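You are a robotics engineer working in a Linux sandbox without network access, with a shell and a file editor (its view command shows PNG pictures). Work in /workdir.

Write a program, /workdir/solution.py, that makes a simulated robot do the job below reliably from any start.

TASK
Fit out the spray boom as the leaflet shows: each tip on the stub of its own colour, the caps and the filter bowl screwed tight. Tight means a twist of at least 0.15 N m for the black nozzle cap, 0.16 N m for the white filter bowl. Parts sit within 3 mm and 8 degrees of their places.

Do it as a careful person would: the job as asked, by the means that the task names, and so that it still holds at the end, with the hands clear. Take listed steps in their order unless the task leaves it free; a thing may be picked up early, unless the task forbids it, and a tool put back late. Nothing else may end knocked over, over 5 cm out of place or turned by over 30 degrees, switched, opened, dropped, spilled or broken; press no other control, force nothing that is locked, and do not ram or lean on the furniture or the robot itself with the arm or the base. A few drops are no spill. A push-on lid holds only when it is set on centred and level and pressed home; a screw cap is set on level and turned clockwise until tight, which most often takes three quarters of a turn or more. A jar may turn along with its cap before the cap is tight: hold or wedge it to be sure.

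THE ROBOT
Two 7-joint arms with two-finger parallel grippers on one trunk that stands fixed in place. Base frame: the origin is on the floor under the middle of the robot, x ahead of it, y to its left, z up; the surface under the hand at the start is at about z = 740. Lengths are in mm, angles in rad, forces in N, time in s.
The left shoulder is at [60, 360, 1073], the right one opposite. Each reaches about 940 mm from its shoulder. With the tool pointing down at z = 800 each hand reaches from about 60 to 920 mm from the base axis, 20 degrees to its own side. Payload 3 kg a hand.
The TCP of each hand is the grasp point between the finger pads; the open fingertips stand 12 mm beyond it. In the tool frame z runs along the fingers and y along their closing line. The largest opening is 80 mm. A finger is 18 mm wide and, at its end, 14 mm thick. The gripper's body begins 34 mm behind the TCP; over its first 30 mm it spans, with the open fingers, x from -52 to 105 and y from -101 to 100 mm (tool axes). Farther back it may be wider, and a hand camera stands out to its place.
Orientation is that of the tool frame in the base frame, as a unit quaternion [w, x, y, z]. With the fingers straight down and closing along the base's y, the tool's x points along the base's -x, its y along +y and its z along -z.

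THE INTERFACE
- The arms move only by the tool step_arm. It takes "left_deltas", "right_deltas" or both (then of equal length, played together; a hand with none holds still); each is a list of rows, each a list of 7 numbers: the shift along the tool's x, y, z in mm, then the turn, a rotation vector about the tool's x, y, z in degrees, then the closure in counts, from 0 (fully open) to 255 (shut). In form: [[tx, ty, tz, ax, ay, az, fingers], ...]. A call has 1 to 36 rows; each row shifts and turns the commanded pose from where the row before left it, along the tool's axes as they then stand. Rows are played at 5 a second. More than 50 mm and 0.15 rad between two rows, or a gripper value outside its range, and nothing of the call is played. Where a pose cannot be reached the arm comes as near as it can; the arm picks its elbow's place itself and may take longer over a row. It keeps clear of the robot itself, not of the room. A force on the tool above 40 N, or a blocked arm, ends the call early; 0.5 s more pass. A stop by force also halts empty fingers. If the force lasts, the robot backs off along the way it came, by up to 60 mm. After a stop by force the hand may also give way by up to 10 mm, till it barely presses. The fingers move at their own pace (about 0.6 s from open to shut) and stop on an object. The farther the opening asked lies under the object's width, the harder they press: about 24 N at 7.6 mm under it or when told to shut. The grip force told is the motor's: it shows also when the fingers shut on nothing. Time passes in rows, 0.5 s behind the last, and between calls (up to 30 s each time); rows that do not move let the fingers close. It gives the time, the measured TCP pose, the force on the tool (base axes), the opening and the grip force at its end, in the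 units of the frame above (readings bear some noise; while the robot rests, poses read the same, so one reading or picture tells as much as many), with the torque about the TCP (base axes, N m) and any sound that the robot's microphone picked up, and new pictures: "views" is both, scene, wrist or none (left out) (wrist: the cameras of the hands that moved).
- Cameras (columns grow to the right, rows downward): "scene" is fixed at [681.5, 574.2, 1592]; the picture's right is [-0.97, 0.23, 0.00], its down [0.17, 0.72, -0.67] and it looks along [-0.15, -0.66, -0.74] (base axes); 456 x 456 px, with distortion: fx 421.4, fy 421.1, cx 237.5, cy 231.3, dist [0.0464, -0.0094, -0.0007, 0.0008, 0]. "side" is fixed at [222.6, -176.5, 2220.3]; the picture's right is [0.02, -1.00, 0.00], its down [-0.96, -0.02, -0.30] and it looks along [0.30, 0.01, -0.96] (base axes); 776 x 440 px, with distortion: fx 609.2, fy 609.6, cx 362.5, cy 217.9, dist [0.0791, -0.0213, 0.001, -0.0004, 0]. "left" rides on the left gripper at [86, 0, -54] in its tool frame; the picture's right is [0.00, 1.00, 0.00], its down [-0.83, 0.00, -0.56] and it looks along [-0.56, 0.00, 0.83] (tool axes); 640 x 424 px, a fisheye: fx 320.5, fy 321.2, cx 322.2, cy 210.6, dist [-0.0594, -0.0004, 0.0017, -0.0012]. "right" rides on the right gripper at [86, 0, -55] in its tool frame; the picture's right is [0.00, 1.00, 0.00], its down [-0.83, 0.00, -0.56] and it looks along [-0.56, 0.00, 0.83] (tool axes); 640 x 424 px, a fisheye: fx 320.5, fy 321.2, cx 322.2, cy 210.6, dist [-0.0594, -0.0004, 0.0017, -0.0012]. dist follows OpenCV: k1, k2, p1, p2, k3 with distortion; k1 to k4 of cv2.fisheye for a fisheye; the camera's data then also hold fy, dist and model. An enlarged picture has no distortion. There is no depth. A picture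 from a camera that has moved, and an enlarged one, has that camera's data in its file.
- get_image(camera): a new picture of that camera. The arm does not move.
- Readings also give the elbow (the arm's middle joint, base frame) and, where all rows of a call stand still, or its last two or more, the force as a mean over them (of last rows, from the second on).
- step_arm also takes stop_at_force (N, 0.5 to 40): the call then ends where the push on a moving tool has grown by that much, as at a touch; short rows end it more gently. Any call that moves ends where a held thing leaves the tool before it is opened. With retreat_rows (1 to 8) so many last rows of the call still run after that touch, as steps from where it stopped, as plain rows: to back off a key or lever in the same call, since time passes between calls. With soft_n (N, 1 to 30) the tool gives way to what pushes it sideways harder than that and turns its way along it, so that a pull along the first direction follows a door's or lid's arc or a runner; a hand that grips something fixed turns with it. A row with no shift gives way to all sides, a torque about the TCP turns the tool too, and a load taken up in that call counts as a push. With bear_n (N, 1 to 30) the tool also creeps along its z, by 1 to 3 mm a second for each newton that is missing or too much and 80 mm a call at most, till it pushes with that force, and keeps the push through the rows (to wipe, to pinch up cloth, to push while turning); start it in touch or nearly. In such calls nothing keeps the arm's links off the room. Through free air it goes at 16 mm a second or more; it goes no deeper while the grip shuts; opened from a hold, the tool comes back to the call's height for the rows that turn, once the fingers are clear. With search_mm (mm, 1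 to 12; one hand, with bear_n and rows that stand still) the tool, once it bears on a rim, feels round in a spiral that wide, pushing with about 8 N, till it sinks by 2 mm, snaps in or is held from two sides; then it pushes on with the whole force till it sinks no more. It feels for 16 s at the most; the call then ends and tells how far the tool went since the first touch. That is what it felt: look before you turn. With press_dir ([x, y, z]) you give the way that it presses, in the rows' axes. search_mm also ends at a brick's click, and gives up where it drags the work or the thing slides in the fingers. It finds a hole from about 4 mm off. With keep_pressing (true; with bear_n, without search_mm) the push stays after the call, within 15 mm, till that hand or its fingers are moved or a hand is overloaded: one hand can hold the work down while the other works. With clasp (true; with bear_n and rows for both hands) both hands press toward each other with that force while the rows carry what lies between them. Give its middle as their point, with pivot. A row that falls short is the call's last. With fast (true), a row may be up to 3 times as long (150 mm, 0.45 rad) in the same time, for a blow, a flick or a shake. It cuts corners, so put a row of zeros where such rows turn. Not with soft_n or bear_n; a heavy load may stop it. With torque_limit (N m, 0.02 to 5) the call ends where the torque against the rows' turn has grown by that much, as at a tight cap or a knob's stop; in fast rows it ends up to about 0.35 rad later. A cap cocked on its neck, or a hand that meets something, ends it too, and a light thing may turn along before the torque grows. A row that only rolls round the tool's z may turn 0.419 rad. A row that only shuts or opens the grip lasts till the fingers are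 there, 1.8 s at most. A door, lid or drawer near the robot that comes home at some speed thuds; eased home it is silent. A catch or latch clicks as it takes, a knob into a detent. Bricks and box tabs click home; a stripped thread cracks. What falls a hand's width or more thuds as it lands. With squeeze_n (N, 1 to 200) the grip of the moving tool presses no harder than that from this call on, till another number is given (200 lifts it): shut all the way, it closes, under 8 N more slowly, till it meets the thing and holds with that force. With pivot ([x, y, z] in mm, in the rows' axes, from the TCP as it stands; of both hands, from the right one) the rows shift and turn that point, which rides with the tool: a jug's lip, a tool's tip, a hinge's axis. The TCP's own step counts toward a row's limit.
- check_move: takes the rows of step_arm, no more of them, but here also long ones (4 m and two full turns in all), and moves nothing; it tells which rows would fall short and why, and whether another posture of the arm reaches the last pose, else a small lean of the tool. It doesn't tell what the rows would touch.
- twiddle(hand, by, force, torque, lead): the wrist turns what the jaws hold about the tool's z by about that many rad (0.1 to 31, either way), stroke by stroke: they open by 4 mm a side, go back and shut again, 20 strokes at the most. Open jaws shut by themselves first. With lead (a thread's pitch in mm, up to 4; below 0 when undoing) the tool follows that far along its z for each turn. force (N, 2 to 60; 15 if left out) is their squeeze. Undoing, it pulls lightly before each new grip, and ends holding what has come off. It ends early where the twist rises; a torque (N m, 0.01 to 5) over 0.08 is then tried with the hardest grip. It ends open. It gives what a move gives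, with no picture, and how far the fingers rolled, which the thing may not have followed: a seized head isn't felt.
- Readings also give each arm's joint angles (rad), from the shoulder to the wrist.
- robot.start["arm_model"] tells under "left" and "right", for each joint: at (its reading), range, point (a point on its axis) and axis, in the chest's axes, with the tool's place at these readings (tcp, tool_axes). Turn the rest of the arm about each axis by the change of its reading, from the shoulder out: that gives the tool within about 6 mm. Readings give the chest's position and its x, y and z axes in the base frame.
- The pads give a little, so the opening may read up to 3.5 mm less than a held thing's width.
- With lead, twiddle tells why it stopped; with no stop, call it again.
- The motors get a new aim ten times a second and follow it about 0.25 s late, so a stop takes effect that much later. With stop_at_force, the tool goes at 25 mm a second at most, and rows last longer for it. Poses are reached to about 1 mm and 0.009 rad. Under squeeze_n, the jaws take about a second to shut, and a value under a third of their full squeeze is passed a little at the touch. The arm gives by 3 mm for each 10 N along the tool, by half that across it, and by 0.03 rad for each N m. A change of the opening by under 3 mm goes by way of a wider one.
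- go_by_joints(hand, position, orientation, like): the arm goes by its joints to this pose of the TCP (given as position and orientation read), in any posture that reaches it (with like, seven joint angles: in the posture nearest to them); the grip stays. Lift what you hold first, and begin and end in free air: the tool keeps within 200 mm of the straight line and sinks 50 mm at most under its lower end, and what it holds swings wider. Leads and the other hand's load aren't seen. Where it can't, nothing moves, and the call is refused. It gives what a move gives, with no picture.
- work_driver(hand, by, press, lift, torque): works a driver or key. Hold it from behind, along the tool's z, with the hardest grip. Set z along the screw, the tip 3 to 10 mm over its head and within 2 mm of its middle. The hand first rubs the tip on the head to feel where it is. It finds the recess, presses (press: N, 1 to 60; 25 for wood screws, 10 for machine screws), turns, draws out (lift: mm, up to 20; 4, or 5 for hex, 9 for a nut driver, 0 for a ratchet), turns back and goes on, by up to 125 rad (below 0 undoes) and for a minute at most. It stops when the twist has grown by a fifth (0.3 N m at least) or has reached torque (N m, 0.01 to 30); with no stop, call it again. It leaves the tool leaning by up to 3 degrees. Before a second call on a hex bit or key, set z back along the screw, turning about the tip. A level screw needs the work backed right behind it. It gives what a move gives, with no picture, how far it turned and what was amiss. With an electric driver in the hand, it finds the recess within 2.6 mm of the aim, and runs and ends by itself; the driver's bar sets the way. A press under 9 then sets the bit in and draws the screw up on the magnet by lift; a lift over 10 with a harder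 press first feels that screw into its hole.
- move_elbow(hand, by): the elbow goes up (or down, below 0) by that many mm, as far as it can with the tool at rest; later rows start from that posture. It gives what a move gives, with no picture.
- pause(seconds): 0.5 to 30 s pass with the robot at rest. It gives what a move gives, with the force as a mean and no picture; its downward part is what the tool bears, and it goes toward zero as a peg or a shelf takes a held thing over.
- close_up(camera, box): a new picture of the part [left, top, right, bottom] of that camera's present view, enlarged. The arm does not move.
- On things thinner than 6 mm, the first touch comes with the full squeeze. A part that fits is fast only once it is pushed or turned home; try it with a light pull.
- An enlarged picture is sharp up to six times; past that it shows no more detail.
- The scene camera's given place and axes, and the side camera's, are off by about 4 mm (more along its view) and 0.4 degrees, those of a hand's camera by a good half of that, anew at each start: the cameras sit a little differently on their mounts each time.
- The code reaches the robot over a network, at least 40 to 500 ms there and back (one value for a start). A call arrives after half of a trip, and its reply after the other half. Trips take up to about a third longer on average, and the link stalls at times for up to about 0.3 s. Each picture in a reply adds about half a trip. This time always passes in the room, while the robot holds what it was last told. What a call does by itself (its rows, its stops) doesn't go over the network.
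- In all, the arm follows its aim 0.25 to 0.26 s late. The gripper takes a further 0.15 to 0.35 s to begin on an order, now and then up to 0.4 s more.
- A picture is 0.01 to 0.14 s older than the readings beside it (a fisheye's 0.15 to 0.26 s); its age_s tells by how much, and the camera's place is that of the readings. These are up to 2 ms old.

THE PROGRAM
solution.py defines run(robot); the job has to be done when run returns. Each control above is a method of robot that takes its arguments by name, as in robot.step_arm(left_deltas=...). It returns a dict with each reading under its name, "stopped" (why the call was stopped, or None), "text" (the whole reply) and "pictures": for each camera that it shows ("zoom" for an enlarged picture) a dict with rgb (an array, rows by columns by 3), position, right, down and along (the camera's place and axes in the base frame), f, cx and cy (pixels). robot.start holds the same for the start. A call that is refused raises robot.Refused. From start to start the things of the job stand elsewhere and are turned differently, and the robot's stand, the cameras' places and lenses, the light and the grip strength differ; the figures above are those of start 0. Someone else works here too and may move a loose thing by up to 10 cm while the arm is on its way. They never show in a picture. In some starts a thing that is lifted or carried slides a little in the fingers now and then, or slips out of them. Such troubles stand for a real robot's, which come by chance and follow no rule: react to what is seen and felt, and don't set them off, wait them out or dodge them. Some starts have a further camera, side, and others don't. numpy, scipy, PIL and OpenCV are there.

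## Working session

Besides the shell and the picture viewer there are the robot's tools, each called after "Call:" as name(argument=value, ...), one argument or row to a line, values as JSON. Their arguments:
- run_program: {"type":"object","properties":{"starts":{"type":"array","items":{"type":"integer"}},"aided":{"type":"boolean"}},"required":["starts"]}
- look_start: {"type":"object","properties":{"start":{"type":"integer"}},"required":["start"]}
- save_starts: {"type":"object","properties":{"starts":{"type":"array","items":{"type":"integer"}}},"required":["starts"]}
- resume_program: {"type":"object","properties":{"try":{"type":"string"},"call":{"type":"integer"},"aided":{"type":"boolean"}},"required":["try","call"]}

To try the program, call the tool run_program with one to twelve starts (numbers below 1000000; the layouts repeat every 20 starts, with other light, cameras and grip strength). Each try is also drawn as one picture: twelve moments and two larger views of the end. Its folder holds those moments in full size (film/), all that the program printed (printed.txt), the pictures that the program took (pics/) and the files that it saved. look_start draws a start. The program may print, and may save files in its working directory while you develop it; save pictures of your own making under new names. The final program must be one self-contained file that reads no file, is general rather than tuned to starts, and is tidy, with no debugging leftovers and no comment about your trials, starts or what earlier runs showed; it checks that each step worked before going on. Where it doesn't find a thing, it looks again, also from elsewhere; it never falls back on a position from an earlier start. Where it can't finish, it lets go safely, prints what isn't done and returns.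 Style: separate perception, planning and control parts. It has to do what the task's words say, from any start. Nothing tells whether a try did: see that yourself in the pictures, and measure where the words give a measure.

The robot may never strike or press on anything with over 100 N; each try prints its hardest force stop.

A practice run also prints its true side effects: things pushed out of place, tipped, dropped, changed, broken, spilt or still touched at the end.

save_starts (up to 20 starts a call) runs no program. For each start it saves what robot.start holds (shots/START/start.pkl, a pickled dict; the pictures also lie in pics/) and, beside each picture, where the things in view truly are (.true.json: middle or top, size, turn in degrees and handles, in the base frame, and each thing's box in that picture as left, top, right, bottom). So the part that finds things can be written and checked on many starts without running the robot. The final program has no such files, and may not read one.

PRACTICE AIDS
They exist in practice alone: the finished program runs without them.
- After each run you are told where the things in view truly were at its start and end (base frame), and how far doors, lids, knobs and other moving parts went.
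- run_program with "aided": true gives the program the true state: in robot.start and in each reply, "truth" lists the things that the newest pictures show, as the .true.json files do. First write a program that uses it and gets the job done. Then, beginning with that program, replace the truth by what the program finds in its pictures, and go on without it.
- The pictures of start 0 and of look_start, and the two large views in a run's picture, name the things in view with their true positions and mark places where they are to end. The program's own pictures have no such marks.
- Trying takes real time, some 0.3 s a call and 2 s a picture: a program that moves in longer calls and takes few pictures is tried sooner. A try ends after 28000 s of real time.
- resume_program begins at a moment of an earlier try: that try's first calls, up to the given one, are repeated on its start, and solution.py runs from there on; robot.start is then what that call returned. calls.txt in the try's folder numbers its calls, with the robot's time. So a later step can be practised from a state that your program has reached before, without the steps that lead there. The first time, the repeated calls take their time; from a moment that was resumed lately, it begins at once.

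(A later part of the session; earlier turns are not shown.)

Call:
run_program(
  starts=[2,8,13,15,17,3,4,5],
  aided=true,
)

```text
start 2: the program ran to its end; ended at 1639 s after 699 calls; force stops 0; side effects: none; picture: runs/023_start2/film.png
truly, at the start (base frame, mm): white nozzle strainer middle [450.0, 223.0, 753.0], turned -100.0 degrees; brass swirl core middle [638.0, 350.0, 766.0], turned -91.0 degrees; green nozzle tip middle [564.0, -542.0, 748.0], turned 84.0 degrees; white nozzle strainer middle [545.0, 410.0, 753.0], turned 91.0 degrees; brass swirl core middle [637.0, 304.0, 766.0], turned -91.0 degrees; yellow nozzle tip middle [577.0, -244.0, 748.0], turned 127.0 degrees; white nozzle strainer middle [748.0, 442.0, 753.0], turned -114.0 degrees; brass swirl core middle [636.0, 258.0, 766.0], turned -91.0 degrees; red nozzle tip middle [677.0, -396.0, 760.0], turned -92.0 degrees; white nozzle strainer middle [795.0, -172.0, 753.0], turned 153.0 degrees; brass swirl core middle [635.0, 212.0, 766.0], turned -91.0 degrees; blue nozzle tip middle [805.0, -219.0, 748.0], turned -111.0 degrees; orange filter screen middle [777.0, 223.0, 762.0], turned 154.0 degrees; black nozzle cap middle [576.0, -316.0, 751.0], turned 162.0 degrees; black nozzle cap middle [848.0, -350.0, 751.0], turned -87.0 degrees; black nozzle cap middle [540.0, -73.0, 751.0], turned 119.0 degrees
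truly, at the end (base frame, mm): white nozzle strainer middle [650.0, -138.0, 797.0], turned -104.0 degrees; brass swirl core middle [650.0, -225.0, 816.0], turned -77.0 degrees; green nozzle tip middle [650.0, 106.0, 824.0], turned 99.0 degrees; white nozzle strainer middle [650.0, 18.0, 797.0], turned 79.0 degrees; brass swirl core middle [650.0, 18.0, 816.0], turned -82.0 degrees; yellow nozzle tip middle [649.0, 19.0, 824.0], turned 126.0 degrees; white nozzle strainer middle [650.0, 105.0, 797.0], turned -124.0 degrees; brass swirl core middle [650.0, 105.0, 816.0], turned -105.0 degrees; red nozzle tip middle [651.0, -138.0, 824.0], turned -92.0 degrees; white nozzle strainer middle [650.0, -224.0, 797.0], turned 150.0 degrees; brass swirl core middle [650.0, -138.0, 816.0], turned -91.0 degrees; blue nozzle tip middle [650.0, -225.0, 824.0], turned -123.0 degrees; orange filter screen middle [649.0, -60.0, 814.0], turned 139.0 degrees; black nozzle cap middle [650.0, -225.0, 817.0], turned 151.0 degrees; black nozzle cap middle [650.0, 18.0, 817.0], turned -83.0 degrees; black nozzle cap middle [650.0, 105.0, 817.0], turned 109.0 degrees
699 The boom is fitted out
end 699 calls 125 pics 1638 s 1841 real 184 cpu 306 MB

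start 8: the program ran to its end; ended at 1170 s after 566 calls; force stops 0; side effects: none; picture: runs/023_start8/film.png
truly, at the start (base frame, mm): white nozzle strainer middle [566.0, 30.0, 753.0], turned 112.0 degrees; brass swirl core middle [680.0, 121.0, 766.0], turned -81.0 degrees; green nozzle tip middle [584.0, -456.0, 748.0], turned -96.0 degrees; white nozzle strainer middle [469.0, 62.0, 753.0], turned -10.0 degrees; brass swirl core middle [687.0, 75.0, 766.0], turned -81.0 degrees; yellow nozzle tip middle [792.0, -694.0, 748.0], turned -66.0 degrees; white nozzle strainer middle [671.0, -249.0, 753.0], turned -55.0 degrees; brass swirl core middle [694.0, 30.0, 766.0], turned -81.0 degrees; red nozzle tip middle [621.0, -594.0, 760.0], turned 160.0 degrees; white nozzle strainer middle [495.0, -275.0, 753.0], turned -16.0 degrees; brass swirl core middle [701.0, -16.0, 766.0], turned -81.0 degrees; blue nozzle tip middle [483.0, -568.0, 748.0], turned -102.0 degrees; orange filter screen middle [448.0, -87.0, 762.0], turned 89.0 degrees; black nozzle cap middle [731.0, -656.0, 751.0], turned 29.0 degrees; black nozzle cap middle [768.0, -543.0, 751.0], turned 70.0 degrees; black nozzle cap middle [470.0, -504.0, 751.0], turned -54.0 degrees
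truly, at the end (base frame, mm): white nozzle strainer middle [600.0, -182.0, 797.0], turned 82.0 degrees; brass swirl core middle [600.0, -95.0, 816.0], turned -99.0 degrees; green nozzle tip middle [584.0, -456.0, 748.0], turned -96.0 degrees; white nozzle strainer middle [600.0, -95.0, 797.0], turned -12.0 degrees; brass swirl core middle [600.0, -182.0, 816.0], turned -82.0 degrees; yellow nozzle tip middle [601.0, -181.0, 825.0], turned -51.0 degrees; white nozzle strainer middle [600.0, -338.0, 797.0], turned -79.0 degrees; brass swirl core middle [600.0, -338.0, 816.0], turned -98.0 degrees; red nozzle tip middle [600.0, -338.0, 825.0], turned 175.0 degrees; white nozzle strainer middle [600.0, -425.0, 797.0], turned -11.0 degrees; brass swirl core middle [600.0, -425.0, 816.0], turned -97.0 degrees; blue nozzle tip middle [600.0, -425.0, 825.0], turned -87.0 degrees; orange filter screen middle [448.0, -87.0, 762.0], turned 89.0 degrees; black nozzle cap middle [731.0, -656.0, 751.0], turned 29.0 degrees; black nozzle cap middle [768.0, -543.0, 751.0], turned 70.0 degrees; black nozzle cap middle [470.0, -504.0, 751.0], turned -54.0 degrees
564 Stopped: too many things went wrong
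end 566 calls 115 pics 1170 s 1415 real 286 cpu 304 MB

start 13: the program ran to its end; ended at 1612 s after 747 calls; force stops 0; side effects: none; picture: runs/023_start13/film.png
truly, at the start (base frame, mm): white nozzle strainer middle [694.0, 439.0, 753.0], turned -98.0 degrees; brass swirl core middle [703.0, 366.0, 766.0], turned -82.0 degrees; green nozzle tip middle [600.0, -371.0, 748.0], turned 104.0 degrees; white nozzle strainer middle [846.0, -72.0, 753.0], turned 52.0 degrees; brass swirl core middle [710.0, 321.0, 766.0], turned -82.0 degrees; yellow nozzle tip middle [582.0, -461.0, 748.0], turned 91.0 degrees; white nozzle strainer middle [797.0, 161.0, 753.0], turned -11.0 degrees; brass swirl core middle [716.0, 275.0, 766.0], turned -82.0 degrees; red nozzle tip middle [888.0, -436.0, 748.0], turned -27.0 degrees; white nozzle strainer middle [640.0, 289.0, 753.0], turned 127.0 degrees; brass swirl core middle [723.0, 230.0, 766.0], turned -82.0 degrees; blue nozzle tip middle [753.0, -117.0, 748.0], turned 119.0 degrees; orange filter screen middle [756.0, -3.0, 762.0], turned 135.0 degrees; black nozzle cap middle [819.0, -369.0, 751.0], turned -60.0 degrees; black nozzle cap middle [495.0, -480.0, 751.0], turned 80.0 degrees; black nozzle cap middle [657.0, -548.0, 751.0], turned 107.0 degrees
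truly, at the end (base frame, mm): white nozzle strainer middle [700.0, 105.0, 797.0], turned -100.0 degrees; brass swirl core middle [700.0, 105.0, 816.0], turned -81.0 degrees; green nozzle tip middle [700.0, 105.0, 824.0], turned 119.0 degrees; white nozzle strainer middle [700.0, -225.0, 797.0], turned 59.0 degrees; brass swirl core middle [700.0, 18.0, 816.0], turned -97.0 degrees; yellow nozzle tip middle [700.0, 18.0, 824.0], turned 106.0 degrees; white nozzle strainer middle [700.0, -138.0, 797.0], turned -34.0 degrees; brass swirl core middle [700.0, -137.0, 816.0], turned -110.0 degrees; red nozzle tip middle [701.0, -137.0, 824.0], turned -26.0 degrees; white nozzle strainer middle [700.0, 18.0, 797.0], turned 107.0 degrees; brass swirl core middle [700.0, -224.0, 816.0], turned -97.0 degrees; blue nozzle tip middle [700.0, -224.0, 824.0], turned -97.0 degrees; orange filter screen middle [700.0, -60.0, 814.0], turned 121.0 degrees; black nozzle cap middle [700.0, -138.0, 817.0], turned -77.0 degrees; black nozzle cap middle [700.0, 18.0, 817.0], turned 110.0 degrees; black nozzle cap middle [700.0, -225.0, 817.0], turned 141.0 degrees
747 The boom is fitted out
end 747 calls 130 pics 1612 s 1807 real 203 cpu 324 MB

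start 15: the program ran to its end; ended at 1775 s after 793 calls; force stops 0; side effects: none; picture: runs/023_start15/film.png
truly, at the start (base frame, mm): white nozzle strainer middle [640.0, 475.0, 753.0], turned -140.0 degrees; brass swirl core middle [504.0, 405.0, 766.0], turned -117.0 degrees; green nozzle tip middle [590.0, -251.0, 748.0], turned -19.0 degrees; white nozzle strainer middle [776.0, 420.0, 753.0], turned -43.0 degrees; brass swirl core middle [483.0, 364.0, 766.0], turned -117.0 degrees; yellow nozzle tip middle [674.0, 75.0, 748.0], turned -138.0 degrees; white nozzle strainer middle [718.0, 244.0, 753.0], turned 42.0 degrees; brass swirl core middle [463.0, 323.0, 766.0], turned -117.0 degrees; red nozzle tip middle [625.0, -422.0, 748.0], turned 25.0 degrees; white nozzle strainer middle [728.0, 166.0, 753.0], turned 102.0 degrees; brass swirl core middle [442.0, 282.0, 766.0], turned -117.0 degrees; blue nozzle tip middle [498.0, -156.0, 748.0], turned 101.0 degrees; orange filter screen middle [791.0, 334.0, 762.0], turned -144.0 degrees; black nozzle cap middle [662.0, -179.0, 751.0], turned -78.0 degrees; black nozzle cap middle [810.0, -117.0, 751.0], turned 116.0 degrees; black nozzle cap middle [510.0, 63.0, 751.0], turned 62.0 degrees
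truly, at the end (base frame, mm): white nozzle strainer middle [600.0, 205.0, 797.0], turned -146.0 degrees; brass swirl core middle [600.0, 205.0, 816.0], turned -118.0 degrees; green nozzle tip middle [600.0, 205.0, 824.0], turned -135.0 degrees; white nozzle strainer middle [600.0, 118.0, 797.0], turned -57.0 degrees; brass swirl core middle [600.0, 118.0, 816.0], turned -133.0 degrees; yellow nozzle tip middle [601.0, 117.0, 824.0], turned 53.0 degrees; white nozzle strainer middle [600.0, -38.0, 797.0], turned 34.0 degrees; brass swirl core middle [600.0, -38.0, 816.0], turned -134.0 degrees; red nozzle tip middle [600.0, -38.0, 824.0], turned 40.0 degrees; white nozzle strainer middle [600.0, -125.0, 797.0], turned 101.0 degrees; brass swirl core middle [600.0, -125.0, 816.0], turned -114.0 degrees; blue nozzle tip middle [600.0, -125.0, 824.0], turned 100.0 degrees; orange filter screen middle [600.0, 39.0, 814.0], turned -159.0 degrees; black nozzle cap middle [600.0, -125.0, 817.0], turned -69.0 degrees; black nozzle cap middle [600.0, -38.0, 817.0], turned 100.0 degrees; black nozzle cap middle [600.0, 205.0, 817.0], turned 48.0 degrees
793 The boom is fitted out
end 793 calls 139 pics 1775 s 1870 real 184 cpu 311 MB

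start 17: the program ran to its end; ended at 1615 s after 745 calls; force stops 0; side effects: none; picture: runs/023_start17/film.png
truly, at the start (base frame, mm): white nozzle strainer middle [740.0, 238.0, 753.0], turned 22.0 degrees; brass swirl core middle [488.0, 290.0, 766.0], turned -97.0 degrees; green nozzle tip middle [564.0, -562.0, 748.0], turned -147.0 degrees; white nozzle strainer middle [495.0, 61.0, 753.0], turned 53.0 degrees; brass swirl core middle [483.0, 244.0, 766.0], turned -97.0 degrees; yellow nozzle tip middle [575.0, -173.0, 756.0], turned -177.0 degrees; white nozzle strainer middle [630.0, 245.0, 753.0], turned 127.0 degrees; brass swirl core middle [478.0, 199.0, 766.0], turned -97.0 degrees; red nozzle tip middle [483.0, -499.0, 748.0], turned 106.0 degrees; white nozzle strainer middle [685.0, -54.0, 753.0], turned -83.0 degrees; brass swirl core middle [472.0, 153.0, 766.0], turned -97.0 degrees; blue nozzle tip middle [724.0, -457.0, 748.0], turned 46.0 degrees; orange filter screen middle [644.0, 432.0, 762.0], turned -54.0 degrees; black nozzle cap middle [669.0, -274.0, 751.0], turned 129.0 degrees; black nozzle cap middle [759.0, -85.0, 751.0], turned -115.0 degrees; black nozzle cap middle [656.0, -160.0, 751.0], turned 35.0 degrees
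truly, at the end (base frame, mm): white nozzle strainer middle [600.0, 18.0, 797.0], turned 7.0 degrees; brass swirl core middle [600.0, 105.0, 816.0], turned -98.0 degrees; green nozzle tip middle [600.0, 105.0, 824.0], turned -73.0 degrees; white nozzle strainer middle [600.0, -138.0, 797.0], turned 51.0 degrees; brass swirl core middle [600.0, 19.0, 816.0], turned -96.0 degrees; yellow nozzle tip middle [600.0, 19.0, 824.0], turned -161.0 degrees; white nozzle strainer middle [600.0, 105.0, 797.0], turned 81.0 degrees; brass swirl core middle [600.0, -137.0, 816.0], turned -96.0 degrees; red nozzle tip middle [601.0, -138.0, 824.0], turned 105.0 degrees; white nozzle strainer middle [600.0, -225.0, 797.0], turned -82.0 degrees; brass swirl core middle [600.0, -225.0, 816.0], turned -83.0 degrees; blue nozzle tip middle [600.0, -224.0, 824.0], turned 45.0 degrees; orange filter screen middle [599.0, -60.0, 814.0], turned -70.0 degrees; black nozzle cap middle [600.0, -225.0, 817.0], turned 113.0 degrees; black nozzle cap middle [600.0, 18.0, 817.0], turned -124.0 degrees; black nozzle cap middle [600.0, -138.0, 817.0], turned 22.0 degrees
745 The boom is fitted out
end 745 calls 130 pics 1615 s 1864 real 214 cpu 300 MB

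start 3: the program ran to its end; ended at 1850 s after 883 calls; force stops 0; side effects: none; picture: runs/023_start3/film.png
truly, at the start (base frame, mm): white nozzle strainer middle [631.0, 121.0, 753.0], turned -88.0 degrees; brass swirl core middle [815.0, 253.0, 766.0], turned -76.0 degrees; green nozzle tip middle [777.0, -466.0, 748.0], turned 150.0 degrees; white nozzle strainer middle [735.0, 357.0, 753.0], turned -69.0 degrees; brass swirl core middle [826.0, 209.0, 766.0], turned -76.0 degrees; yellow nozzle tip middle [615.0, -137.0, 748.0], turned 128.0 degrees; white nozzle strainer middle [751.0, 296.0, 753.0], turned -124.0 degrees; brass swirl core middle [837.0, 164.0, 766.0], turned -76.0 degrees; red nozzle tip middle [596.0, -226.0, 748.0], turned 124.0 degrees; white nozzle strainer middle [858.0, -135.0, 753.0], turned -18.0 degrees; brass swirl core middle [849.0, 119.0, 766.0], turned -76.0 degrees; blue nozzle tip middle [785.0, -388.0, 748.0], turned -151.0 degrees; orange filter screen middle [768.0, -60.0, 762.0], turned -142.0 degrees; black nozzle cap middle [768.0, -12.0, 751.0], turned 2.0 degrees; black nozzle cap middle [770.0, -214.0, 751.0], turned 56.0 degrees; black nozzle cap middle [779.0, -288.0, 751.0], turned 48.0 degrees
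truly, at the end (base frame, mm): white nozzle strainer middle [700.0, -138.0, 797.0], turned -101.0 degrees; brass swirl core middle [700.0, 105.0, 816.0], turned -77.0 degrees; green nozzle tip middle [701.0, 105.0, 824.0], turned 165.0 degrees; white nozzle strainer middle [700.0, 105.0, 797.0], turned -56.0 degrees; brass swirl core middle [700.0, 18.0, 816.0], turned -95.0 degrees; yellow nozzle tip middle [700.0, 18.0, 824.0], turned 128.0 degrees; white nozzle strainer middle [700.0, 18.0, 797.0], turned -144.0 degrees; brass swirl core middle [700.0, -138.0, 816.0], turned -96.0 degrees; red nozzle tip middle [701.0, -138.0, 824.0], turned 123.0 degrees; white nozzle strainer middle [700.0, -225.0, 797.0], turned -9.0 degrees; brass swirl core middle [700.0, -225.0, 816.0], turned -82.0 degrees; blue nozzle tip middle [700.0, -225.0, 824.0], turned -121.0 degrees; orange filter screen middle [700.0, -59.0, 814.0], turned -128.0 degrees; black nozzle cap middle [700.0, 105.0, 817.0], turned -88.0 degrees; black nozzle cap middle [700.0, -138.0, 817.0], turned 73.0 degrees; black nozzle cap middle [700.0, -225.0, 817.0], turned 31.0 degrees
883 The boom is fitted out
end 883 calls 138 pics 1850 s 2024 real 269 cpu 307 MB

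start 4: the program ran to its end; ended at 1583 s after 644 calls; force stops 0; side effects: none; picture: runs/023_start4/film.png
truly, at the start (base frame, mm): white nozzle strainer middle [407.0, 133.0, 753.0], turned 62.0 degrees; brass swirl core middle [739.0, 322.0, 766.0], turned -104.0 degrees; green nozzle tip middle [522.0, -340.0, 748.0], turned -54.0 degrees; white nozzle strainer middle [480.0, 328.0, 753.0], turned -173.0 degrees; brass swirl core middle [728.0, 278.0, 766.0], turned -104.0 degrees; yellow nozzle tip middle [496.0, -7.0, 748.0], turned -127.0 degrees; white nozzle strainer middle [633.0, 158.0, 753.0], turned 91.0 degrees; brass swirl core middle [717.0, 233.0, 766.0], turned -104.0 degrees; red nozzle tip middle [791.0, -263.0, 748.0], turned 14.0 degrees; white nozzle strainer middle [701.0, -68.0, 753.0], turned 111.0 degrees; brass swirl core middle [705.0, 189.0, 766.0], turned -104.0 degrees; blue nozzle tip middle [491.0, -210.0, 748.0], turned -78.0 degrees; orange filter screen middle [805.0, -67.0, 762.0], turned -15.0 degrees; black nozzle cap middle [769.0, -427.0, 751.0], turned -172.0 degrees; black nozzle cap middle [684.0, -224.0, 751.0], turned -123.0 degrees; black nozzle cap middle [653.0, 50.0, 751.0], turned 9.0 degrees
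truly, at the end (base frame, mm): white nozzle strainer middle [600.0, -138.0, 797.0], turned 47.0 degrees; brass swirl core middle [600.0, 105.0, 816.0], turned -120.0 degrees; green nozzle tip middle [600.0, 105.0, 824.0], turned -38.0 degrees; white nozzle strainer middle [600.0, 105.0, 797.0], turned 173.0 degrees; brass swirl core middle [600.0, 18.0, 816.0], turned -120.0 degrees; yellow nozzle tip middle [600.0, 18.0, 824.0], turned -97.0 degrees; white nozzle strainer middle [600.0, 18.0, 797.0], turned 76.0 degrees; brass swirl core middle [600.0, -138.0, 816.0], turned -104.0 degrees; red nozzle tip middle [599.0, -138.0, 824.0], turned 13.0 degrees; white nozzle strainer middle [600.0, -225.0, 797.0], turned 121.0 degrees; brass swirl core middle [600.0, -225.0, 816.0], turned -117.0 degrees; blue nozzle tip middle [600.0, -225.0, 824.0], turned -77.0 degrees; orange filter screen middle [600.0, -59.0, 814.0], turned -16.0 degrees; black nozzle cap middle [600.0, -225.0, 817.0], turned 171.0 degrees; black nozzle cap middle [600.0, -138.0, 817.0], turned -114.0 degrees; black nozzle cap middle [600.0, 105.0, 817.0], turned 13.0 degrees
644 The boom is fitted out
end 644 calls 120 pics 1583 s 1817 real 152 cpu 304 MB

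start 5: the program ran to its end; ended at 1534 s after 646 calls; force stops 0; side effects: none; picture: runs/023_start5/film.png
truly, at the start (base frame, mm): white nozzle strainer middle [639.0, 270.0, 753.0], turned -114.0 degrees; brass swirl core middle [713.0, 307.0, 766.0], turned -98.0 degrees; green nozzle tip middle [480.0, -385.0, 748.0], turned -67.0 degrees; white nozzle strainer middle [621.0, 120.0, 753.0], turned 54.0 degrees; brass swirl core middle [707.0, 261.0, 766.0], turned -98.0 degrees; yellow nozzle tip middle [551.0, -82.0, 748.0], turned 43.0 degrees; white nozzle strainer middle [504.0, -99.0, 753.0], turned 48.0 degrees; brass swirl core middle [701.0, 215.0, 766.0], turned -98.0 degrees; red nozzle tip middle [559.0, -312.0, 748.0], turned -7.0 degrees; white nozzle strainer middle [672.0, -5.0, 753.0], turned -162.0 degrees; brass swirl core middle [695.0, 170.0, 766.0], turned -98.0 degrees; blue nozzle tip middle [748.0, -554.0, 748.0], turned 164.0 degrees; orange filter screen middle [492.0, 17.0, 762.0], turned -87.0 degrees; black nozzle cap middle [729.0, -486.0, 751.0], turned 89.0 degrees; black nozzle cap middle [687.0, -179.0, 751.0], turned -106.0 degrees; black nozzle cap middle [653.0, -374.0, 751.0], turned -137.0 degrees
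truly, at the end (base frame, mm): white nozzle strainer middle [600.0, 55.0, 797.0], turned -121.0 degrees; brass swirl core middle [600.0, 55.0, 816.0], turned -113.0 degrees; green nozzle tip middle [601.0, 55.0, 824.0], turned -54.0 degrees; white nozzle strainer middle [600.0, -32.0, 797.0], turned 38.0 degrees; brass swirl core middle [600.0, -32.0, 816.0], turned -98.0 degrees; yellow nozzle tip middle [600.0, -32.0, 824.0], turned 43.0 degrees; white nozzle strainer middle [600.0, -188.0, 797.0], turned 56.0 degrees; brass swirl core middle [600.0, -188.0, 816.0], turned -98.0 degrees; red nozzle tip middle [600.0, -188.0, 824.0], turned -8.0 degrees; white nozzle strainer middle [600.0, -275.0, 797.0], turned -169.0 degrees; brass swirl core middle [600.0, -275.0, 816.0], turned -129.0 degrees; blue nozzle tip middle [600.0, -275.0, 824.0], turned 165.0 degrees; orange filter screen middle [599.0, -110.0, 814.0], turned -101.0 degrees; black nozzle cap middle [600.0, -275.0, 817.0], turned 76.0 degrees; black nozzle cap middle [600.0, 55.0, 817.0], turned -60.0 degrees; black nozzle cap middle [600.0, -188.0, 817.0], turned -117.0 degrees
646 The boom is fitted out
end 646 calls 123 pics 1534 s 1765 real 188 cpu 306 MB
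```

```bash
cd /workdir && python3 dev/summ.py runs/023_start* | uniq -c | cut -c1-190 | sed 's/^ *1 //'
```

```text
== runs/023_start13 [ 747 p130   1612s  1807r] e calib 0.94 sight 0.54/1.1 held 0.54/1.0 OK
   tw 7.1T 6.9T 7.0T 6.9T 6.0T | str -32.8..-32.3 cor -6.5..-5.7 tip -0.3..0.4 cap -9.0 scr -10.0..-10.0 bowl -11.6
     418 plan right RELAY pick [ 757.4 -116.5  756.2] yaw 181 tilt -14 op 33 place [ 508.4 -134.9  760.7] yaw 40 tilt 54
     442 plan right RELAY pick [ 490.8 -149.1  757.3] yaw 40 tilt -33 op 33 place [ 512.1 -131.8  758.2] yaw 40 tilt 51
     447 ## Trouble: the fingers did not get hold of the blue tip
     450 ## unwound right [ 480.1 -150.8  999.8] yaw 0 tilt -0 [ 0.37 -0.14  0.09  2.43  0.02  0.85  0.45]
     455 plan right RELAY pick [ 490.9 -148.9  757. ] yaw 40 tilt -24 op 33 place [ 510.7 -133.   758.9] yaw 40 tilt 52
     546 ## Trouble: the fingers did not get hold of the cap
     549 ## unwound right [ 480.3 -149.6 1000.3] yaw 0 tilt 0 [ 0.35 -0.14  0.11  2.43  0.02  0.85  0.45]
== runs/023_start15 [ 793 p139   1775s  1870r] e calib 0.70 sight 0.63/0.7 held 0.60/1.1 OK
   tw 6.3T 7.2T 7.3T 7.3T 6.1T | str -32.7..-32.5 cor -6.8..-5.7 tip -0.1..0.6 cap -9.7 scr -9.9..-9.9 bowl -12.1
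     397 plan left RELAY pick [675.7  74.9 756.2] yaw -201 tilt -14 op 23 place [ 412.2 -130.1  757.3] yaw -60 tilt -34
     416 ## Trouble: the left hand cannot take the yellow tip
     420 ## unwound left [ 479.7  150.5 1000. ] yaw 0 tilt 0 [ 0.01 -0.16  0.45  2.43  0.1   0.85  0.39]
     426 plan right RELAY pick [ 418.6 -140.9  757.2] yaw 120 tilt -29 op 33 place [389.7 135.9 760.2] yaw 100 tilt 52
     471 plan right RELAY pick [ 593.  -252.   763.3] yaw -15 tilt 53 op 33 place [387.6 129.7 756.6] yaw 60 tilt -18
     492 plan right RELAY pick [397.9 148.5 757.3] yaw 49 tilt 38 op 33 place [389.7 133.3 761.5] yaw 60 tilt -38
     628 ## Trouble: the fingers did not get hold of the cap
     631 ## unwound right [ 480.2 -150.2 1000.4] yaw 0 tilt -0 [ 0.46 -0.14  0.    2.43 -0.    0.85  0.46]
== runs/023_start17 [ 745 p130   1615s  1864r] e calib 0.80 sight 0.57/1.2 held 0.47/2.1 OK
   tw 8.0T 7.1T 7.3T 7.3T 6.1T | str -32.7..-32.2 cor -6.6..-5.3 tip 0.0..0.9 cap -9.6 scr -10.4..-10.4 bowl -11.6
     182 ## The strainer is not where it was
     217 plan left RELAY pick [691.3 203.  757.3] yaw -35 tilt 38 op 28 place [ 424.3 -120.8  766.5] yaw -40 tilt -40
     227 held score 0.47 shift [-1.18  0.88 -8.18] turn 0.0 ERR [-1.55  1.19 -8.12] tilt 5
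     232 ## unwound left [ 480.4  149.9 1000.1] yaw 0 tilt -0 [ 0.13 -0.15  0.33  2.43  0.06  0.85  0.42]
     236 held score 0.51 shift [ 0.24 -0.39 -8.52] turn 0.0 ERR [ 1.76 -1.13 -8.03] tilt 5
     282 ## The core catches on the green socket
     344 ## The core catches on the red socket
     376 ## The core catches on the blue socket
     558 ## The cap catches on the green socket
== runs/023_start2 [ 699 p125   1638s  1841r] e calib 0.77 sight 0.50/0.7 held 0.49/3.1 OK
   tw 8.3T 6.9T 7.3T 6.7T 6.8T | str -32.6..-32.2 cor -6.5..-5.7 tip -0.8..1.0 cap -10.0 scr -10.7..-10.7 bowl -11.9
     168 held score 0.68 shift [ 1.88  0.46 -3.2 ] turn 0.0 ERR [ 2.56  0.77 -1.6 ] tilt 1
     170 held score 0.70 shift [ 0.19 -0.19  0.15] turn 0.0 ERR [ 3.04  0.31 -1.54] tilt 1
     237 ## Trouble: the fingers did not get hold of the core
     240 ## unwound left [ 480.2  150.  1000.1] yaw 0 tilt -0 [ 0.4  -0.14  0.06  2.43  0.01  0.85  0.46]
     313 ## The core is not where it was
     642 ## The screen catches on the filter socket
== runs/023_start3 [ 883 p138   1850s  2024r] e calib 1.01 sight 0.64/1.1 held 0.45/9.6 OK
   tw 8.9T 6.9T 7.6T 7.1T 6.7T | str -32.8..-32.2 cor -6.6..-6.0 tip -0.4..1.2 cap -9.9 scr -9.7..-9.7 bowl -11.9
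     142 ## unwound right [ 480.3 -149.8  999.9] yaw -0 tilt -0 [ 0.41 -0.14  0.05  2.43  0.    0.85  0.47]
     302 ## The core catches on the yellow socket
     310 ## The core catches on the yellow socket
     317 ## The core catches on the yellow socket
     350 ## The core catches on the red socket
     374 ## unwound right [ 479.6 -149.7 1000.6] yaw 0 tilt 0 [ 0.41 -0.14  0.05  2.43  0.01  0.85  0.45]
     391 held score 0.64 shift [ 6.64 -4.33 -1.12] turn 7.0 ERR [ 6.94 -4.55 -0.72] tilt 0
     393 held score 0.62 shift [-0.27 -0.47  0.04] turn 0.0 ERR [ 6.21 -4.85 -0.42] tilt 7
     398 ## The core catches on the blue socket
     401 held score 0.58 shift [-0.48 -0.85  0.51] turn 0.0 ERR [ 6.95 -5.18  0.84] tilt 1
     405 ## The core catches on the blue socket
     408 held score 0.61 shift [-0.35 -0.61  0.24] turn 0.0 ERR [ 7.19 -4.58  0.11] tilt 1
     415 ## The core catches on the blue socket
     418 held score 0.56 shift [-0.35 -0.62  0.15] turn 0.0 ERR [ 7.56 -5.3   0.91] tilt 1
     420 ## The core catches on the blue socket
     423 held score 0.62 shift [-0.33 -0.59  0.23] turn 0.0 ERR [ 6.94 -4.71  1.  ] tilt 1
     427 ## The core catches on the blue socket
     430 held score 0.55 shift [-0.13 -0.21 -0.16] turn 0.0 ERR [ 7.81 -4.55  0.59] tilt 0
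     433 ## The core catches on the blue socket
     436 held score 0.55 shift [-0.32 -0.55  0.01] turn 0.0 ERR [ 7.41 -4.39  0.5 ] tilt 0
     438 ## The core catches on the blue socket
     441 held score 0.54 shift [-0.35 -0.61  0.02] turn 0.0 ERR [ 7.88 -5.55  0.12] tilt 0
     443 ## The core catches on the blue socket
     446 held score 0.57 shift [-0.32 -0.55 -0.41] turn 0.0 ERR [ 7.02 -4.58  0.7 ] tilt 0
     449 ## The core catches on the blue socket
     450 ## Trouble: the core does not go into the blue socket
     454 ## unwound left [480.1 149.6 999.6] yaw 0 tilt -0 [ 0.18 -0.14  0.28  2.43  0.05  0.85  0.43]
     744 ## Trouble: there is no way to take the cap
     747 ## unwound right [ 479.8 -150.1 1000. ] yaw -0 tilt 0 [ 0.41 -0.14  0.06  2.43  0.01  0.85  0.46]
     817 ## unwound right [ 480.2 -149.5 1000. ] yaw 0 tilt -0 [ 0.44 -0.14  0.02  2.43  0.01  0.85  0.46]
== runs/023_start4 [ 644 p120   1583s  1817r] e calib 0.77 sight 0.69/1.0 held 0.39/1.0 OK
   tw 6.7T 6.8T 0.2T 1.6T 6.8T | str -32.8..-31.9 cor -6.6..-5.9 tip -0.9..0.3 cap -9.8 scr -9.8..-9.8 bowl -11.5
     282 ## The core catches on the red socket
== runs/023_start5 [ 646 p123   1534s  1765r] e calib 0.81 sight 0.70/1.0 held 0.56/1.4 OK
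   tw 7.5T 8.9T 9.8F 2.3T 9.5T 6.8T | str -33.0..-32.2 cor -6.8..-5.4 tip -0.3..0.7 cap -9.8 scr -10.3..-10.3 bowl -11.9
     359 ## Trouble: the fingers did not get hold of the yellow tip
     362 ## unwound right [ 480.4 -150.2 1000.5] yaw 0 tilt -0 [ 0.35 -0.14  0.11  2.43  0.02  0.85  0.44]
     391 ## The yellow tip is not where it was
== runs/023_start8 [ 566 p115   1170s  1415r] e calib 0.70 sight 0.69/0.8 held 0.59/2.1 FAILED
   tw  | str -32.9..-32.2 cor -6.4..-5.7 tip -0.6..0.2
     143 ## unwound right [ 480.2 -150.  1000. ] yaw 0 tilt 0 [-0.13 -0.17  0.59  2.42  0.12  0.86  0.37]
     153 ## Trouble: the fingers did not get hold of the strainer
     156 ## unwound right [ 480.5 -150.1 1000.1] yaw -0 tilt 0 [-0.17 -0.17  0.62  2.42  0.13  0.86  0.36]
     175 held score 0.68 shift [ 2.18  0.06 -0.43] turn 0.0 ERR [ 2.03 -0.31 -1.03] tilt 0
     306 ## The core catches on the blue socket
     460 ## Trouble: there is no way to take the green tip
     463 ## unwound right [ 479.8 -150.   999.5] yaw -0 tilt 0 [-0.14 -0.17  0.6   2.43  0.13  0.86  0.37]
     468 ## Trouble: there is no way to take the green tip
     473 ## unwound right [ 479.7 -150.2 1000.2] yaw -0 tilt -0 [-0.18 -0.17  0.64  2.43  0.13  0.86  0.36]
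     477 ## Trouble: there is no way to take the green tip
     481 ## unwound right [ 480.  -150.3 1000.3] yaw -0 tilt 0 [-0.16 -0.17  0.62  2.42  0.13  0.87  0.37]
     486 ## Trouble: there is no way to take the green tip
     491 ## unwound right [ 480.1 -150.2  999.8] yaw -0 tilt -0 [-0.14 -0.17  0.6   2.42  0.12  0.86  0.38]
     496 ## Trouble: there is no way to take the green tip
     500 ## unwound right [ 480.  -150.3  999.6] yaw 0 tilt -0 [-0.18 -0.17  0.64  2.43  0.14  0.85  0.36]
     505 ## Trouble: there is no way to take the green tip
     509 ## unwound right [ 480.4 -150.1  999.9] yaw 0 tilt 0 [-0.15 -0.17  0.61  2.42  0.13  0.86  0.37]
     513 ## Trouble: there is no way to take the green tip
     517 ## unwound right [ 480.5 -149.6 1000. ] yaw 0 tilt 0 [-0.13 -0.16  0.59  2.42  0.12  0.86  0.37]
     521 ## Trouble: there is no way to take the green tip
     525 ## unwound right [ 480.1 -150.5  999.9] yaw -0 tilt 0 [-0.2  -0.17  0.65  2.42  0.14  0.86  0.36]
     530 ## Trouble: there is no way to take the green tip
     533 ## unwound right [ 480.4 -150.1  999.7] yaw -0 tilt 0 [-0.17 -0.17  0.63  2.43  0.13  0.86  0.37]
     538 ## Trouble: there is no way to take the green tip
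     542 ## unwound right [ 480.  -150.3 1000.2] yaw -0 tilt 0 [-0.16 -0.17  0.61  2.42  0.13  0.86  0.37]
     547 ## Trouble: there is no way to take the green tip
     552 ## unwound right [ 479.9 -150.1 1000.2] yaw -0 tilt -0 [-0.14 -0.17  0.6   2.43  0.13  0.86  0.37]
     556 ## Trouble: there is no way to take the green tip
     560 ## unwound right [ 479.6 -150.2 1000.1] yaw -0 tilt 0 [-0.19 -0.17  0.65  2.43  0.14  0.86  0.36]
     564 ## Trouble: there is no way to take the green tip
     564 ## Stopped: too many things went wrong
```

```bash
cd /workdir && . dev/s.sh; cat dev/s.sh; s 023_start8 0 135; echo ......; s 023_start8 380 470
```

```text
s () 
{ 
    echo "--- $1";
    awk -v a=$2 -v b=$3 '{n=substr($0,2,4)+0; if(n>=a&&n<=b) print}' runs/$1/log.txt | sed 's/ p *[0-9]* *\([0-9]*s\) *[0-9]*r\]/ \1]/; s/the force on the tool changed by as much as was asked.*\[\[/TOUCH [[/; s/the twist at the wrist rose to the torque asked for/TORQUE/' | uniq | cut -c1-200
}
--- 023_start8
[  67 103s] calib rms 0.70 {'left': ([-0.33, 2.96, 2.47], [1.2, -0.9, 0.3]), 'right': ([-1.11, -1.32, 6.74], [-2.8, -4.3, 2.1])} [[600.14, -94.62, 816.07], [600.31, -181.63, 815.87], [600.21, -259.69,
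......
--- 023_start8
[ 380 672s]   fitted core green rise -5.7 score 1.00 ERR [0.14 0.38 0.42] tilt 1
[ 380 672s] ## Fitted: core on the green socket
[ 386 688s] sight True right blue tip [ 483.13 -567.66  748.65] lean 0 dir 0 score 0.90 ERR [0.13 0.34 0.65] tilt 0 known 10
[ 387 688s]   plan right direct pick [ 483.1 -567.7  754.4] yaw -15 tilt 0 op 33 place [ 600.2 -424.7  829.7] yaw 0 tilt 0
[ 394 706s]   picked op 18.6 grip [ 0.25 -0.   13.7 ] pitch 0.1 elbow [ 229.  -467.9 1331.5]
[ 396 709s]   held score 0.63 shift [-0.12 -0.28 -0.2 ] turn 0.0 ERR [-0.47 -0.69  0.15] tilt 0
[ 401 718s]    stop step_arm stopped in row 5 (right hand): TOUCH [[-0.1, -0.4, -0.7], [-0.2, 0.6, 0.9]]
[ 401 718s]   let go at [ 600.33 -424.93  819.  ] lean 0.2 F [-0.2  0.6  0.9] op 18.6
[ 406 724s]   fitted blue tip blue rise -0.6 score 1.00 ERR [ 0.2   0.29 -0.79] tilt 0
[ 406 724s] ## Fitted: blue tip on the blue socket
[ 411 733s] sight True right red tip [ 620.96 -594.02  760.65] lean 0 dir 0 score 0.88 ERR [-0.04 -0.02  0.65] tilt 0 known 9
[ 412 733s]   plan right direct pick [ 621.  -594.   766.4] yaw -15 tilt 0 op 33 place [ 599.9 -337.8  829.7] yaw 0 tilt 0
[ 418 749s]   picked op 18.6 grip [-0.21  0.   14.6 ] pitch 0.1 elbow [ 279.9 -482.5 1279.4]
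[ 421 754s]   held score 0.67 shift [-0.15  0.04 -0.22] turn 0.0 ERR [ 0.19  0.53 -0.17] tilt 0
[ 428 765s]    stop step_arm stopped in row 5 (right hand): TOUCH [[-0.3, 0.1, 0.6], [-0.3, -0.6, -0.8]]
[ 428 765s]   let go at [ 599.59 -337.53  815.68] lean 0.1 F [-0.3 -0.6 -0.8] op 18.6
[ 433 771s]   fitted red tip red rise -0.2 score 1.00 ERR [-0.05  0.24 -0.49] tilt 0
[ 433 771s] ## Fitted: red tip on the red socket
[ 438 782s] sight True right yellow tip [ 792.42 -693.63  748.65] lean 0 dir 0 score 0.85 ERR [0.42 0.37 0.65] tilt 0 known 8
[ 439 782s]   plan right direct pick [ 791.6 -693.4  756.2] yaw -15 tilt -14 op 33 place [ 599.5 -181.6  831.3] yaw 0 tilt -14
[ 446 801s]   picked op 18.2 grip [ 3.29 -0.   16.19] pitch 14.4 elbow [ 338.4 -510.5 1136.7]
[ 448 806s]   held score 0.59 shift [-0.17  0.24 -0.45] turn 0.0 ERR [-0.32  0.64 -0.  ] tilt 0
[ 451 811s]   let go at [ 600.73 -181.1   815.65] lean 0.2 F [ 0.2 -0.9  2.1] op 18.2
[ 456 818s]   fitted yellow tip yellow rise 0.2 score 1.00 ERR [-0.69 -0.63 -0.3 ] tilt 0
[ 456 818s] ## Fitted: yellow tip on the yellow socket
[ 460 833s] sight True right green tip [ 583.65 -455.76  748.65] lean 0 dir 0 score 0.84 ERR [-0.35  0.24  0.65] tilt 0 known 7
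[ 460 833s] ## Trouble: there is no way to take the green tip
[ 460 833s]   unwinding [ 573.9 -459.1  820.7] yaw 20 tilt 0 [-0.37  0.38  0.16  2.31 -0.14  0.46 -0.44]
[ 463 844s] ## unwound right [ 479.8 -150.   999.5] yaw -0 tilt 0 [-0.14 -0.17  0.6   2.43  0.13  0.86  0.37]
[ 468 859s] sight True right green tip [ 583.79 -455.66  748.65] lean 0 dir 0 score 0.83 ERR [-0.21  0.34  0.65] tilt 0 known 7
[ 468 859s] ## Trouble: there is no way to take the green tip
[ 468 859s]   unwinding [ 574.7 -459.7  821. ] yaw 20 tilt 0 [-0.41  0.38  0.2   2.31 -0.17  0.46 -0.42]
```

```bash
cd /workdir && . dev/s.sh; s 023_start3 280 480; cat dev/util.py
```

```text
--- 023_start3
[ 284 432s]   fitted core green rise -6.3 score 1.00 ERR [-0.1  -1.13 -0.35] tilt 1
[ 284 432s] ## Fitted: core on the green socket
[ 289 442s] sight True left core [826.06 207.99 766.  ] lean 0 dir 0 score 0.65 ERR [ 0.06 -1.01  0.  ] tilt 0 known 17
[ 290 442s]   plan left direct pick [825.6 208.  779.5] yaw 0 tilt -8 op 27 place [699.6  17.8 830.9] yaw -15 tilt -8
[ 296 458s]   picked op 12.8 grip [ 1.94  0.   19.92] pitch 8.0 elbow [ 365.3  290.1 1167.4]
[ 299 462s]   held score 0.69 shift [-0.18 -0.49 -0.08] turn 0.0 ERR [ 0.07 -0.69  0.02] tilt 0
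[ 302 466s]    stop step_arm stopped in row 4 (left hand): TOUCH [[-0.2, 0.1, 0.9], [0.2, -0.5, 0.8]]
[ 302 466s] ## The core catches on the yellow socket
[ 305 469s]   held score 0.70 shift [ 0.17 -0.33  0.4 ] turn 0.0 ERR [-0.04 -0.85  0.61] tilt 0
[ 310 476s]    stop step_arm stopped in row 5 (left hand): TOUCH [[0.2, -0.2, -1.5], [0.7, -0.7, 0.0]]
[ 310 476s] ## The core catches on the yellow socket
[ 313 479s]   held score 0.68 shift [-0.21 -0.56 -0.11] turn 0.0 ERR [ 0.41 -1.04 -0.19] tilt 0
[ 317 485s]    stop step_arm stopped in row 4 (left hand): TOUCH [[0.2, -0.4, 0.8], [0.9, -0.7, 0.6]]
[ 317 485s] ## The core catches on the yellow socket
[ 320 488s]   held score 0.69 shift [-0.15 -0.48 -0.03] turn 0.0 ERR [-0.16 -0.41 -0.32] tilt 1
[ 327 497s]   let go at [699.92  18.24 811.68] lean 0.3 F [2.9 0.  0.3] op 12.8
[ 332 502s]   fitted core yellow rise -6.0 score 1.00 ERR [ 0.03 -0.31  0.17] tilt 2
[ 332 502s] ## Fitted: core on the yellow socket
[ 336 508s] sight True left core [837.39 163.46 766.  ] lean 0 dir 0 score 0.64 ERR [ 0.39 -0.54  0.  ] tilt 0 known 17
[ 337 508s]   plan left direct pick [836.6 163.7 780.2] yaw -15 tilt -14 op 27 place [ 699.5 -137.6  831.5] yaw -30 tilt -14
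[ 345 527s]   picked op 12.9 grip [ 3.78  0.   20.08] pitch 13.9 elbow [ 366.1  281.1 1160.6]
[ 348 531s]   held score 0.71 shift [-0.03 -0.58  0.53] turn 0.0 ERR [-0.3  -0.89  0.02] tilt 1
[ 350 535s]    stop step_arm stopped in row 4 (left hand): TOUCH [[-0.4, -0.1, -0.6], [0.6, -0.4, 0.3]]
[ 350 535s] ## The core catches on the red socket
[ 353 538s]   held score 0.69 shift [-0.24 -0.28 -0.16] turn 0.0 ERR [-0.03 -0.51  0.37] tilt 0
[ 360 547s]   let go at [ 700.44 -137.55  812.27] lean 0.1 F [-0.6 -1.3  0.2] op 12.9
[ 368 560s]   fitted core red rise -6.5 score 1.00 ERR [ 0.25 -0.97 -0.45] tilt 1
[ 368 560s] ## Fitted: core on the red socket
[ 370 567s]   unwinding [ 394.6 -382.8  995.6] yaw 0 tilt 0 [-0.03 -0.57 -0.04  2.83 -0.03  0.88 -0.04]
[ 374 572s] ## unwound right [ 479.6 -149.7 1000.6] yaw 0 tilt 0 [ 0.41 -0.14  0.05  2.43  0.01  0.85  0.45]
[ 379 579s] sight True left core [849.2  119.01 766.  ] lean 0 dir 0 score 0.67 ERR [0.2  0.01 0.  ] tilt 0 known 17
[ 380 579s]   plan left direct pick [847.4 119.5 781.3] yaw -15 tilt -33 op 27 place [ 698.4 -224.1  832.7] yaw -30 tilt -33
[ 388 597s]   picked op 13.1 grip [ 9.93  0.   18.35] pitch 33.0 elbow [ 360.8  254.6 1153.9]
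[ 391 602s]   held score 0.64 shift [ 6.64 -4.33 -1.12] turn 7.0 ERR [ 6.94 -4.55 -0.72] tilt 0
[ 393 605s]   held score 0.62 shift [-0.27 -0.47  0.04] turn 0.0 ERR [ 6.21 -4.85 -0.42] tilt 7
[ 398 612s]    stop step_arm stopped in row 4 (left hand): TOUCH [[-0.1, -0.7, 0.2], [-1.1, -0.4, -0.5]]
[ 398 612s] ## The core catches on the blue socket
[ 401 615s]   held score 0.58 shift [-0.48 -0.85  0.51] turn 0.0 ERR [ 6.95 -5.18  0.84] tilt 1
[ 405 620s]    stop step_arm stopped in row 4 (left hand): TOUCH [[-0.5, -0.2, -0.2], [-0.1, -0.3, -0.4]]
[ 405 620s] ## The core catches on the blue socket
[ 408 623s]   held score 0.61 shift [-0.35 -0.61  0.24] turn 0.0 ERR [ 7.19 -4.58  0.11] tilt 1
[ 415 632s]    stop step_arm stopped in row 4 (left hand): TOUCH [[-0.8, -0.6, 0.6], [-1.0, -0.2, -0.7]]
[ 415 632s] ## The core catches on the blue socket
[ 418 635s]   held score 0.56 shift [-0.35 -0.62  0.15] turn 0.0 ERR [ 7.56 -5.3   0.91] tilt 1
[ 420 638s]    stop step_arm stopped in row 4 (left hand): TOUCH [[-0.3, -0.2, 0.8], [0.0, 0.9, -0.3]]
[ 420 638s] ## The core catches on the blue socket
[ 423 642s]   held score 0.62 shift [-0.33 -0.59  0.23] turn 0.0 ERR [ 6.94 -4.71  1.  ] tilt 1
[ 427 647s]    stop step_arm stopped in row 4 (left hand): TOUCH [[0.6, 1.1, 0.7], [-0.2, -0.5, 1.3]]
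[ 427 647s] ## The core catches on the blue socket
[ 430 650s]   held score 0.55 shift [-0.13 -0.21 -0.16] turn 0.0 ERR [ 7.81 -4.55  0.59] tilt 0
[ 433 655s]    stop step_arm stopped in row 4 (left hand): TOUCH [[-0.4, 0.2, 0.0], [0.7, -1.1, 0.2]]
[ 433 655s] ## The core catches on the blue socket
[ 436 658s]   held score 0.55 shift [-0.32 -0.55  0.01] turn 0.0 ERR [ 7.41 -4.39  0.5 ] tilt 0
[ 438 661s]    stop step_arm stopped in row 4 (left hand): TOUCH [[0.0, 0.0, 0.9], [-0.6, 0.2, 1.1]]
[ 438 661s] ## The core catches on the blue socket
[ 441 664s]   held score 0.54 shift [-0.35 -0.61  0.02] turn 0.0 ERR [ 7.88 -5.55  0.12] tilt 0
[ 443 668s]    stop step_arm stopped in row 4 (left hand): TOUCH [[-0.6, -0.3, -0.5], [-0.3, -0.2, -0.4]]
[ 443 668s] ## The core catches on the blue socket
[ 446 671s]   held score 0.57 shift [-0.32 -0.55 -0.41] turn 0.0 ERR [ 7.02 -4.58  0.7 ] tilt 0
[ 449 676s]    stop step_arm stopped in row 4 (left hand): TOUCH [[0.2, -0.8, -0.3], [0.8, -0.7, -0.8]]
[ 449 676s] ## The core catches on the blue socket
[ 450 677s] ## Trouble: the core does not go into the blue socket
[ 450 677s]   unwinding [ 690.3 -219.8  847.1] yaw -30 tilt -40 [ 0.92  1.1  -0.25  1.21  0.    0.17  0.36]
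[ 454 687s] ## unwound left [480.1 149.6 999.6] yaw 0 tilt -0 [ 0.18 -0.14  0.28  2.43  0.05  0.85  0.43]
[ 457 695s]   let go at [509.61 171.38 740.81] lean 2.9 F [ 0.7 -0.7  0. ] op 13.0
[ 463 702s]   looked around [509.61 171.38 740.81] known 17
[ 469 713s] sight True right core [501.58 174.01 746.  ] lean 0 dir 0 score 0.73 ERR [ 0.58 -0.99  0.  ] tilt 0 known 17
[ 470 713s]   plan right direct pick [501.6 174.  758.4] yaw 15 tilt 0 op 27 place [ 700.  -225.   829.8] yaw 15 tilt 0
[ 478 728s]   picked op 12.5 grip [ 0.12  0.   18.5 ] pitch 0.1 elbow [ 263.2 -154.6 1225.4]
import sys,pickle,time,glob,re,json,os
import numpy as np,cv2
np.set_printoptions(precision=2,suppress=True,linewidth=170)
def load(*names):
    import types
    m=types.ModuleType('sol'); sys.modules['sol']=m
    fs=sorted(glob.glob('/workdir/src/[a-z]_*.py'))
    exec(compile(''.join(open(f).read() for f in fs),'sol','exec'),m.__dict__); return m
def tile(ims,cols,w):
    ims=[cv2.resize(i,(w,int(w*i.shape[0]/i.shape[1])),interpolation=cv2.INTER_AREA) for i in ims]
    H=max(i.shape[0] for i in ims); ims=[np.pad(i,((0,H-i.shape[0]),(0,0),(0,0))) for i in ims]
    while len(ims)%cols: ims.append(ims[0]*0)
    return np.vstack([np.hstack(ims[i:i+cols]) for i in range(0,len(ims),cols)])
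def draw(v,X,txt='',col=(255,255,0),im=None):
    if im is None: im=v.rgb[...,::-1].copy()
    for u in v.project(X):
        if 0<=u[0]<639 and 0<=u[1]<639: cv2.circle(im,(int(u[0]*16),int(u[1]*16)),18,col,-1,cv2.LINE_AA,4)
    cv2.putText(im,txt,(5,30),0,1,(0,255,255),2)
    return im
def truth(n):
    T={}
    for f in glob.glob(f'/workdir/shots/{n%20}/pics/*.true.json'):
        for t in json.load(open(f))['things']: T[(t['name'],*t['centre'])]=t
    return list(T.values())
def pics_of(d):
    calls=[int(l.split()[0]) for l in open(d+'/calls.txt') if l.split()[-1] in('close_up','get_image')]
    fs=sorted((f for f in glob.glob(d+'/pics/*.png') if not os.path.basename(f).startswith('000')),key=lambda f:int(os.path.basename(f).split('_')[0]))
    return dict(zip(calls,fs))
def pic(f):
    j=json.load(open(f[:-4]+'.json')); j={k:np.array(v) if isinstance(v,list) else v for k,v in j.items()}
    j['rgb']=np.ascontiguousarray(cv2.imread(f)[...,::-1]); return j
def fitted_views(S,d,kinds):
    P=pics_of(d); B=pickle.load(open(d+'/bench.pkl','rb')); hand='left'
    for l in open(d+'/log.txt'):
        if not l.startswith('['): continue
        b=l[l.index(']')+1:].strip(); n=int(l[1:5])
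        if b.startswith('plan'): hand=b.split()[1]
        m=re.match(r'fitted (.*) (\w+) rise (\S+) score (\S+)(.*)',b)
        if m and m.group(1).split()[-1] in kinds:
            so=S.Socket(m.group(2),S.NECK if m.group(2)=='filter' else S.STUB,B[1][m.group(2)])
            mount,tint=B[3][hand]; t=re.search(r'tilt (\d+)',b)
            yield n,S.View(pic(P[n]),mount),tint,S.KINDS[m.group(1)],so,float(m.group(3)),float(m.group(4)),int(t.group(1)) if t else -1
```

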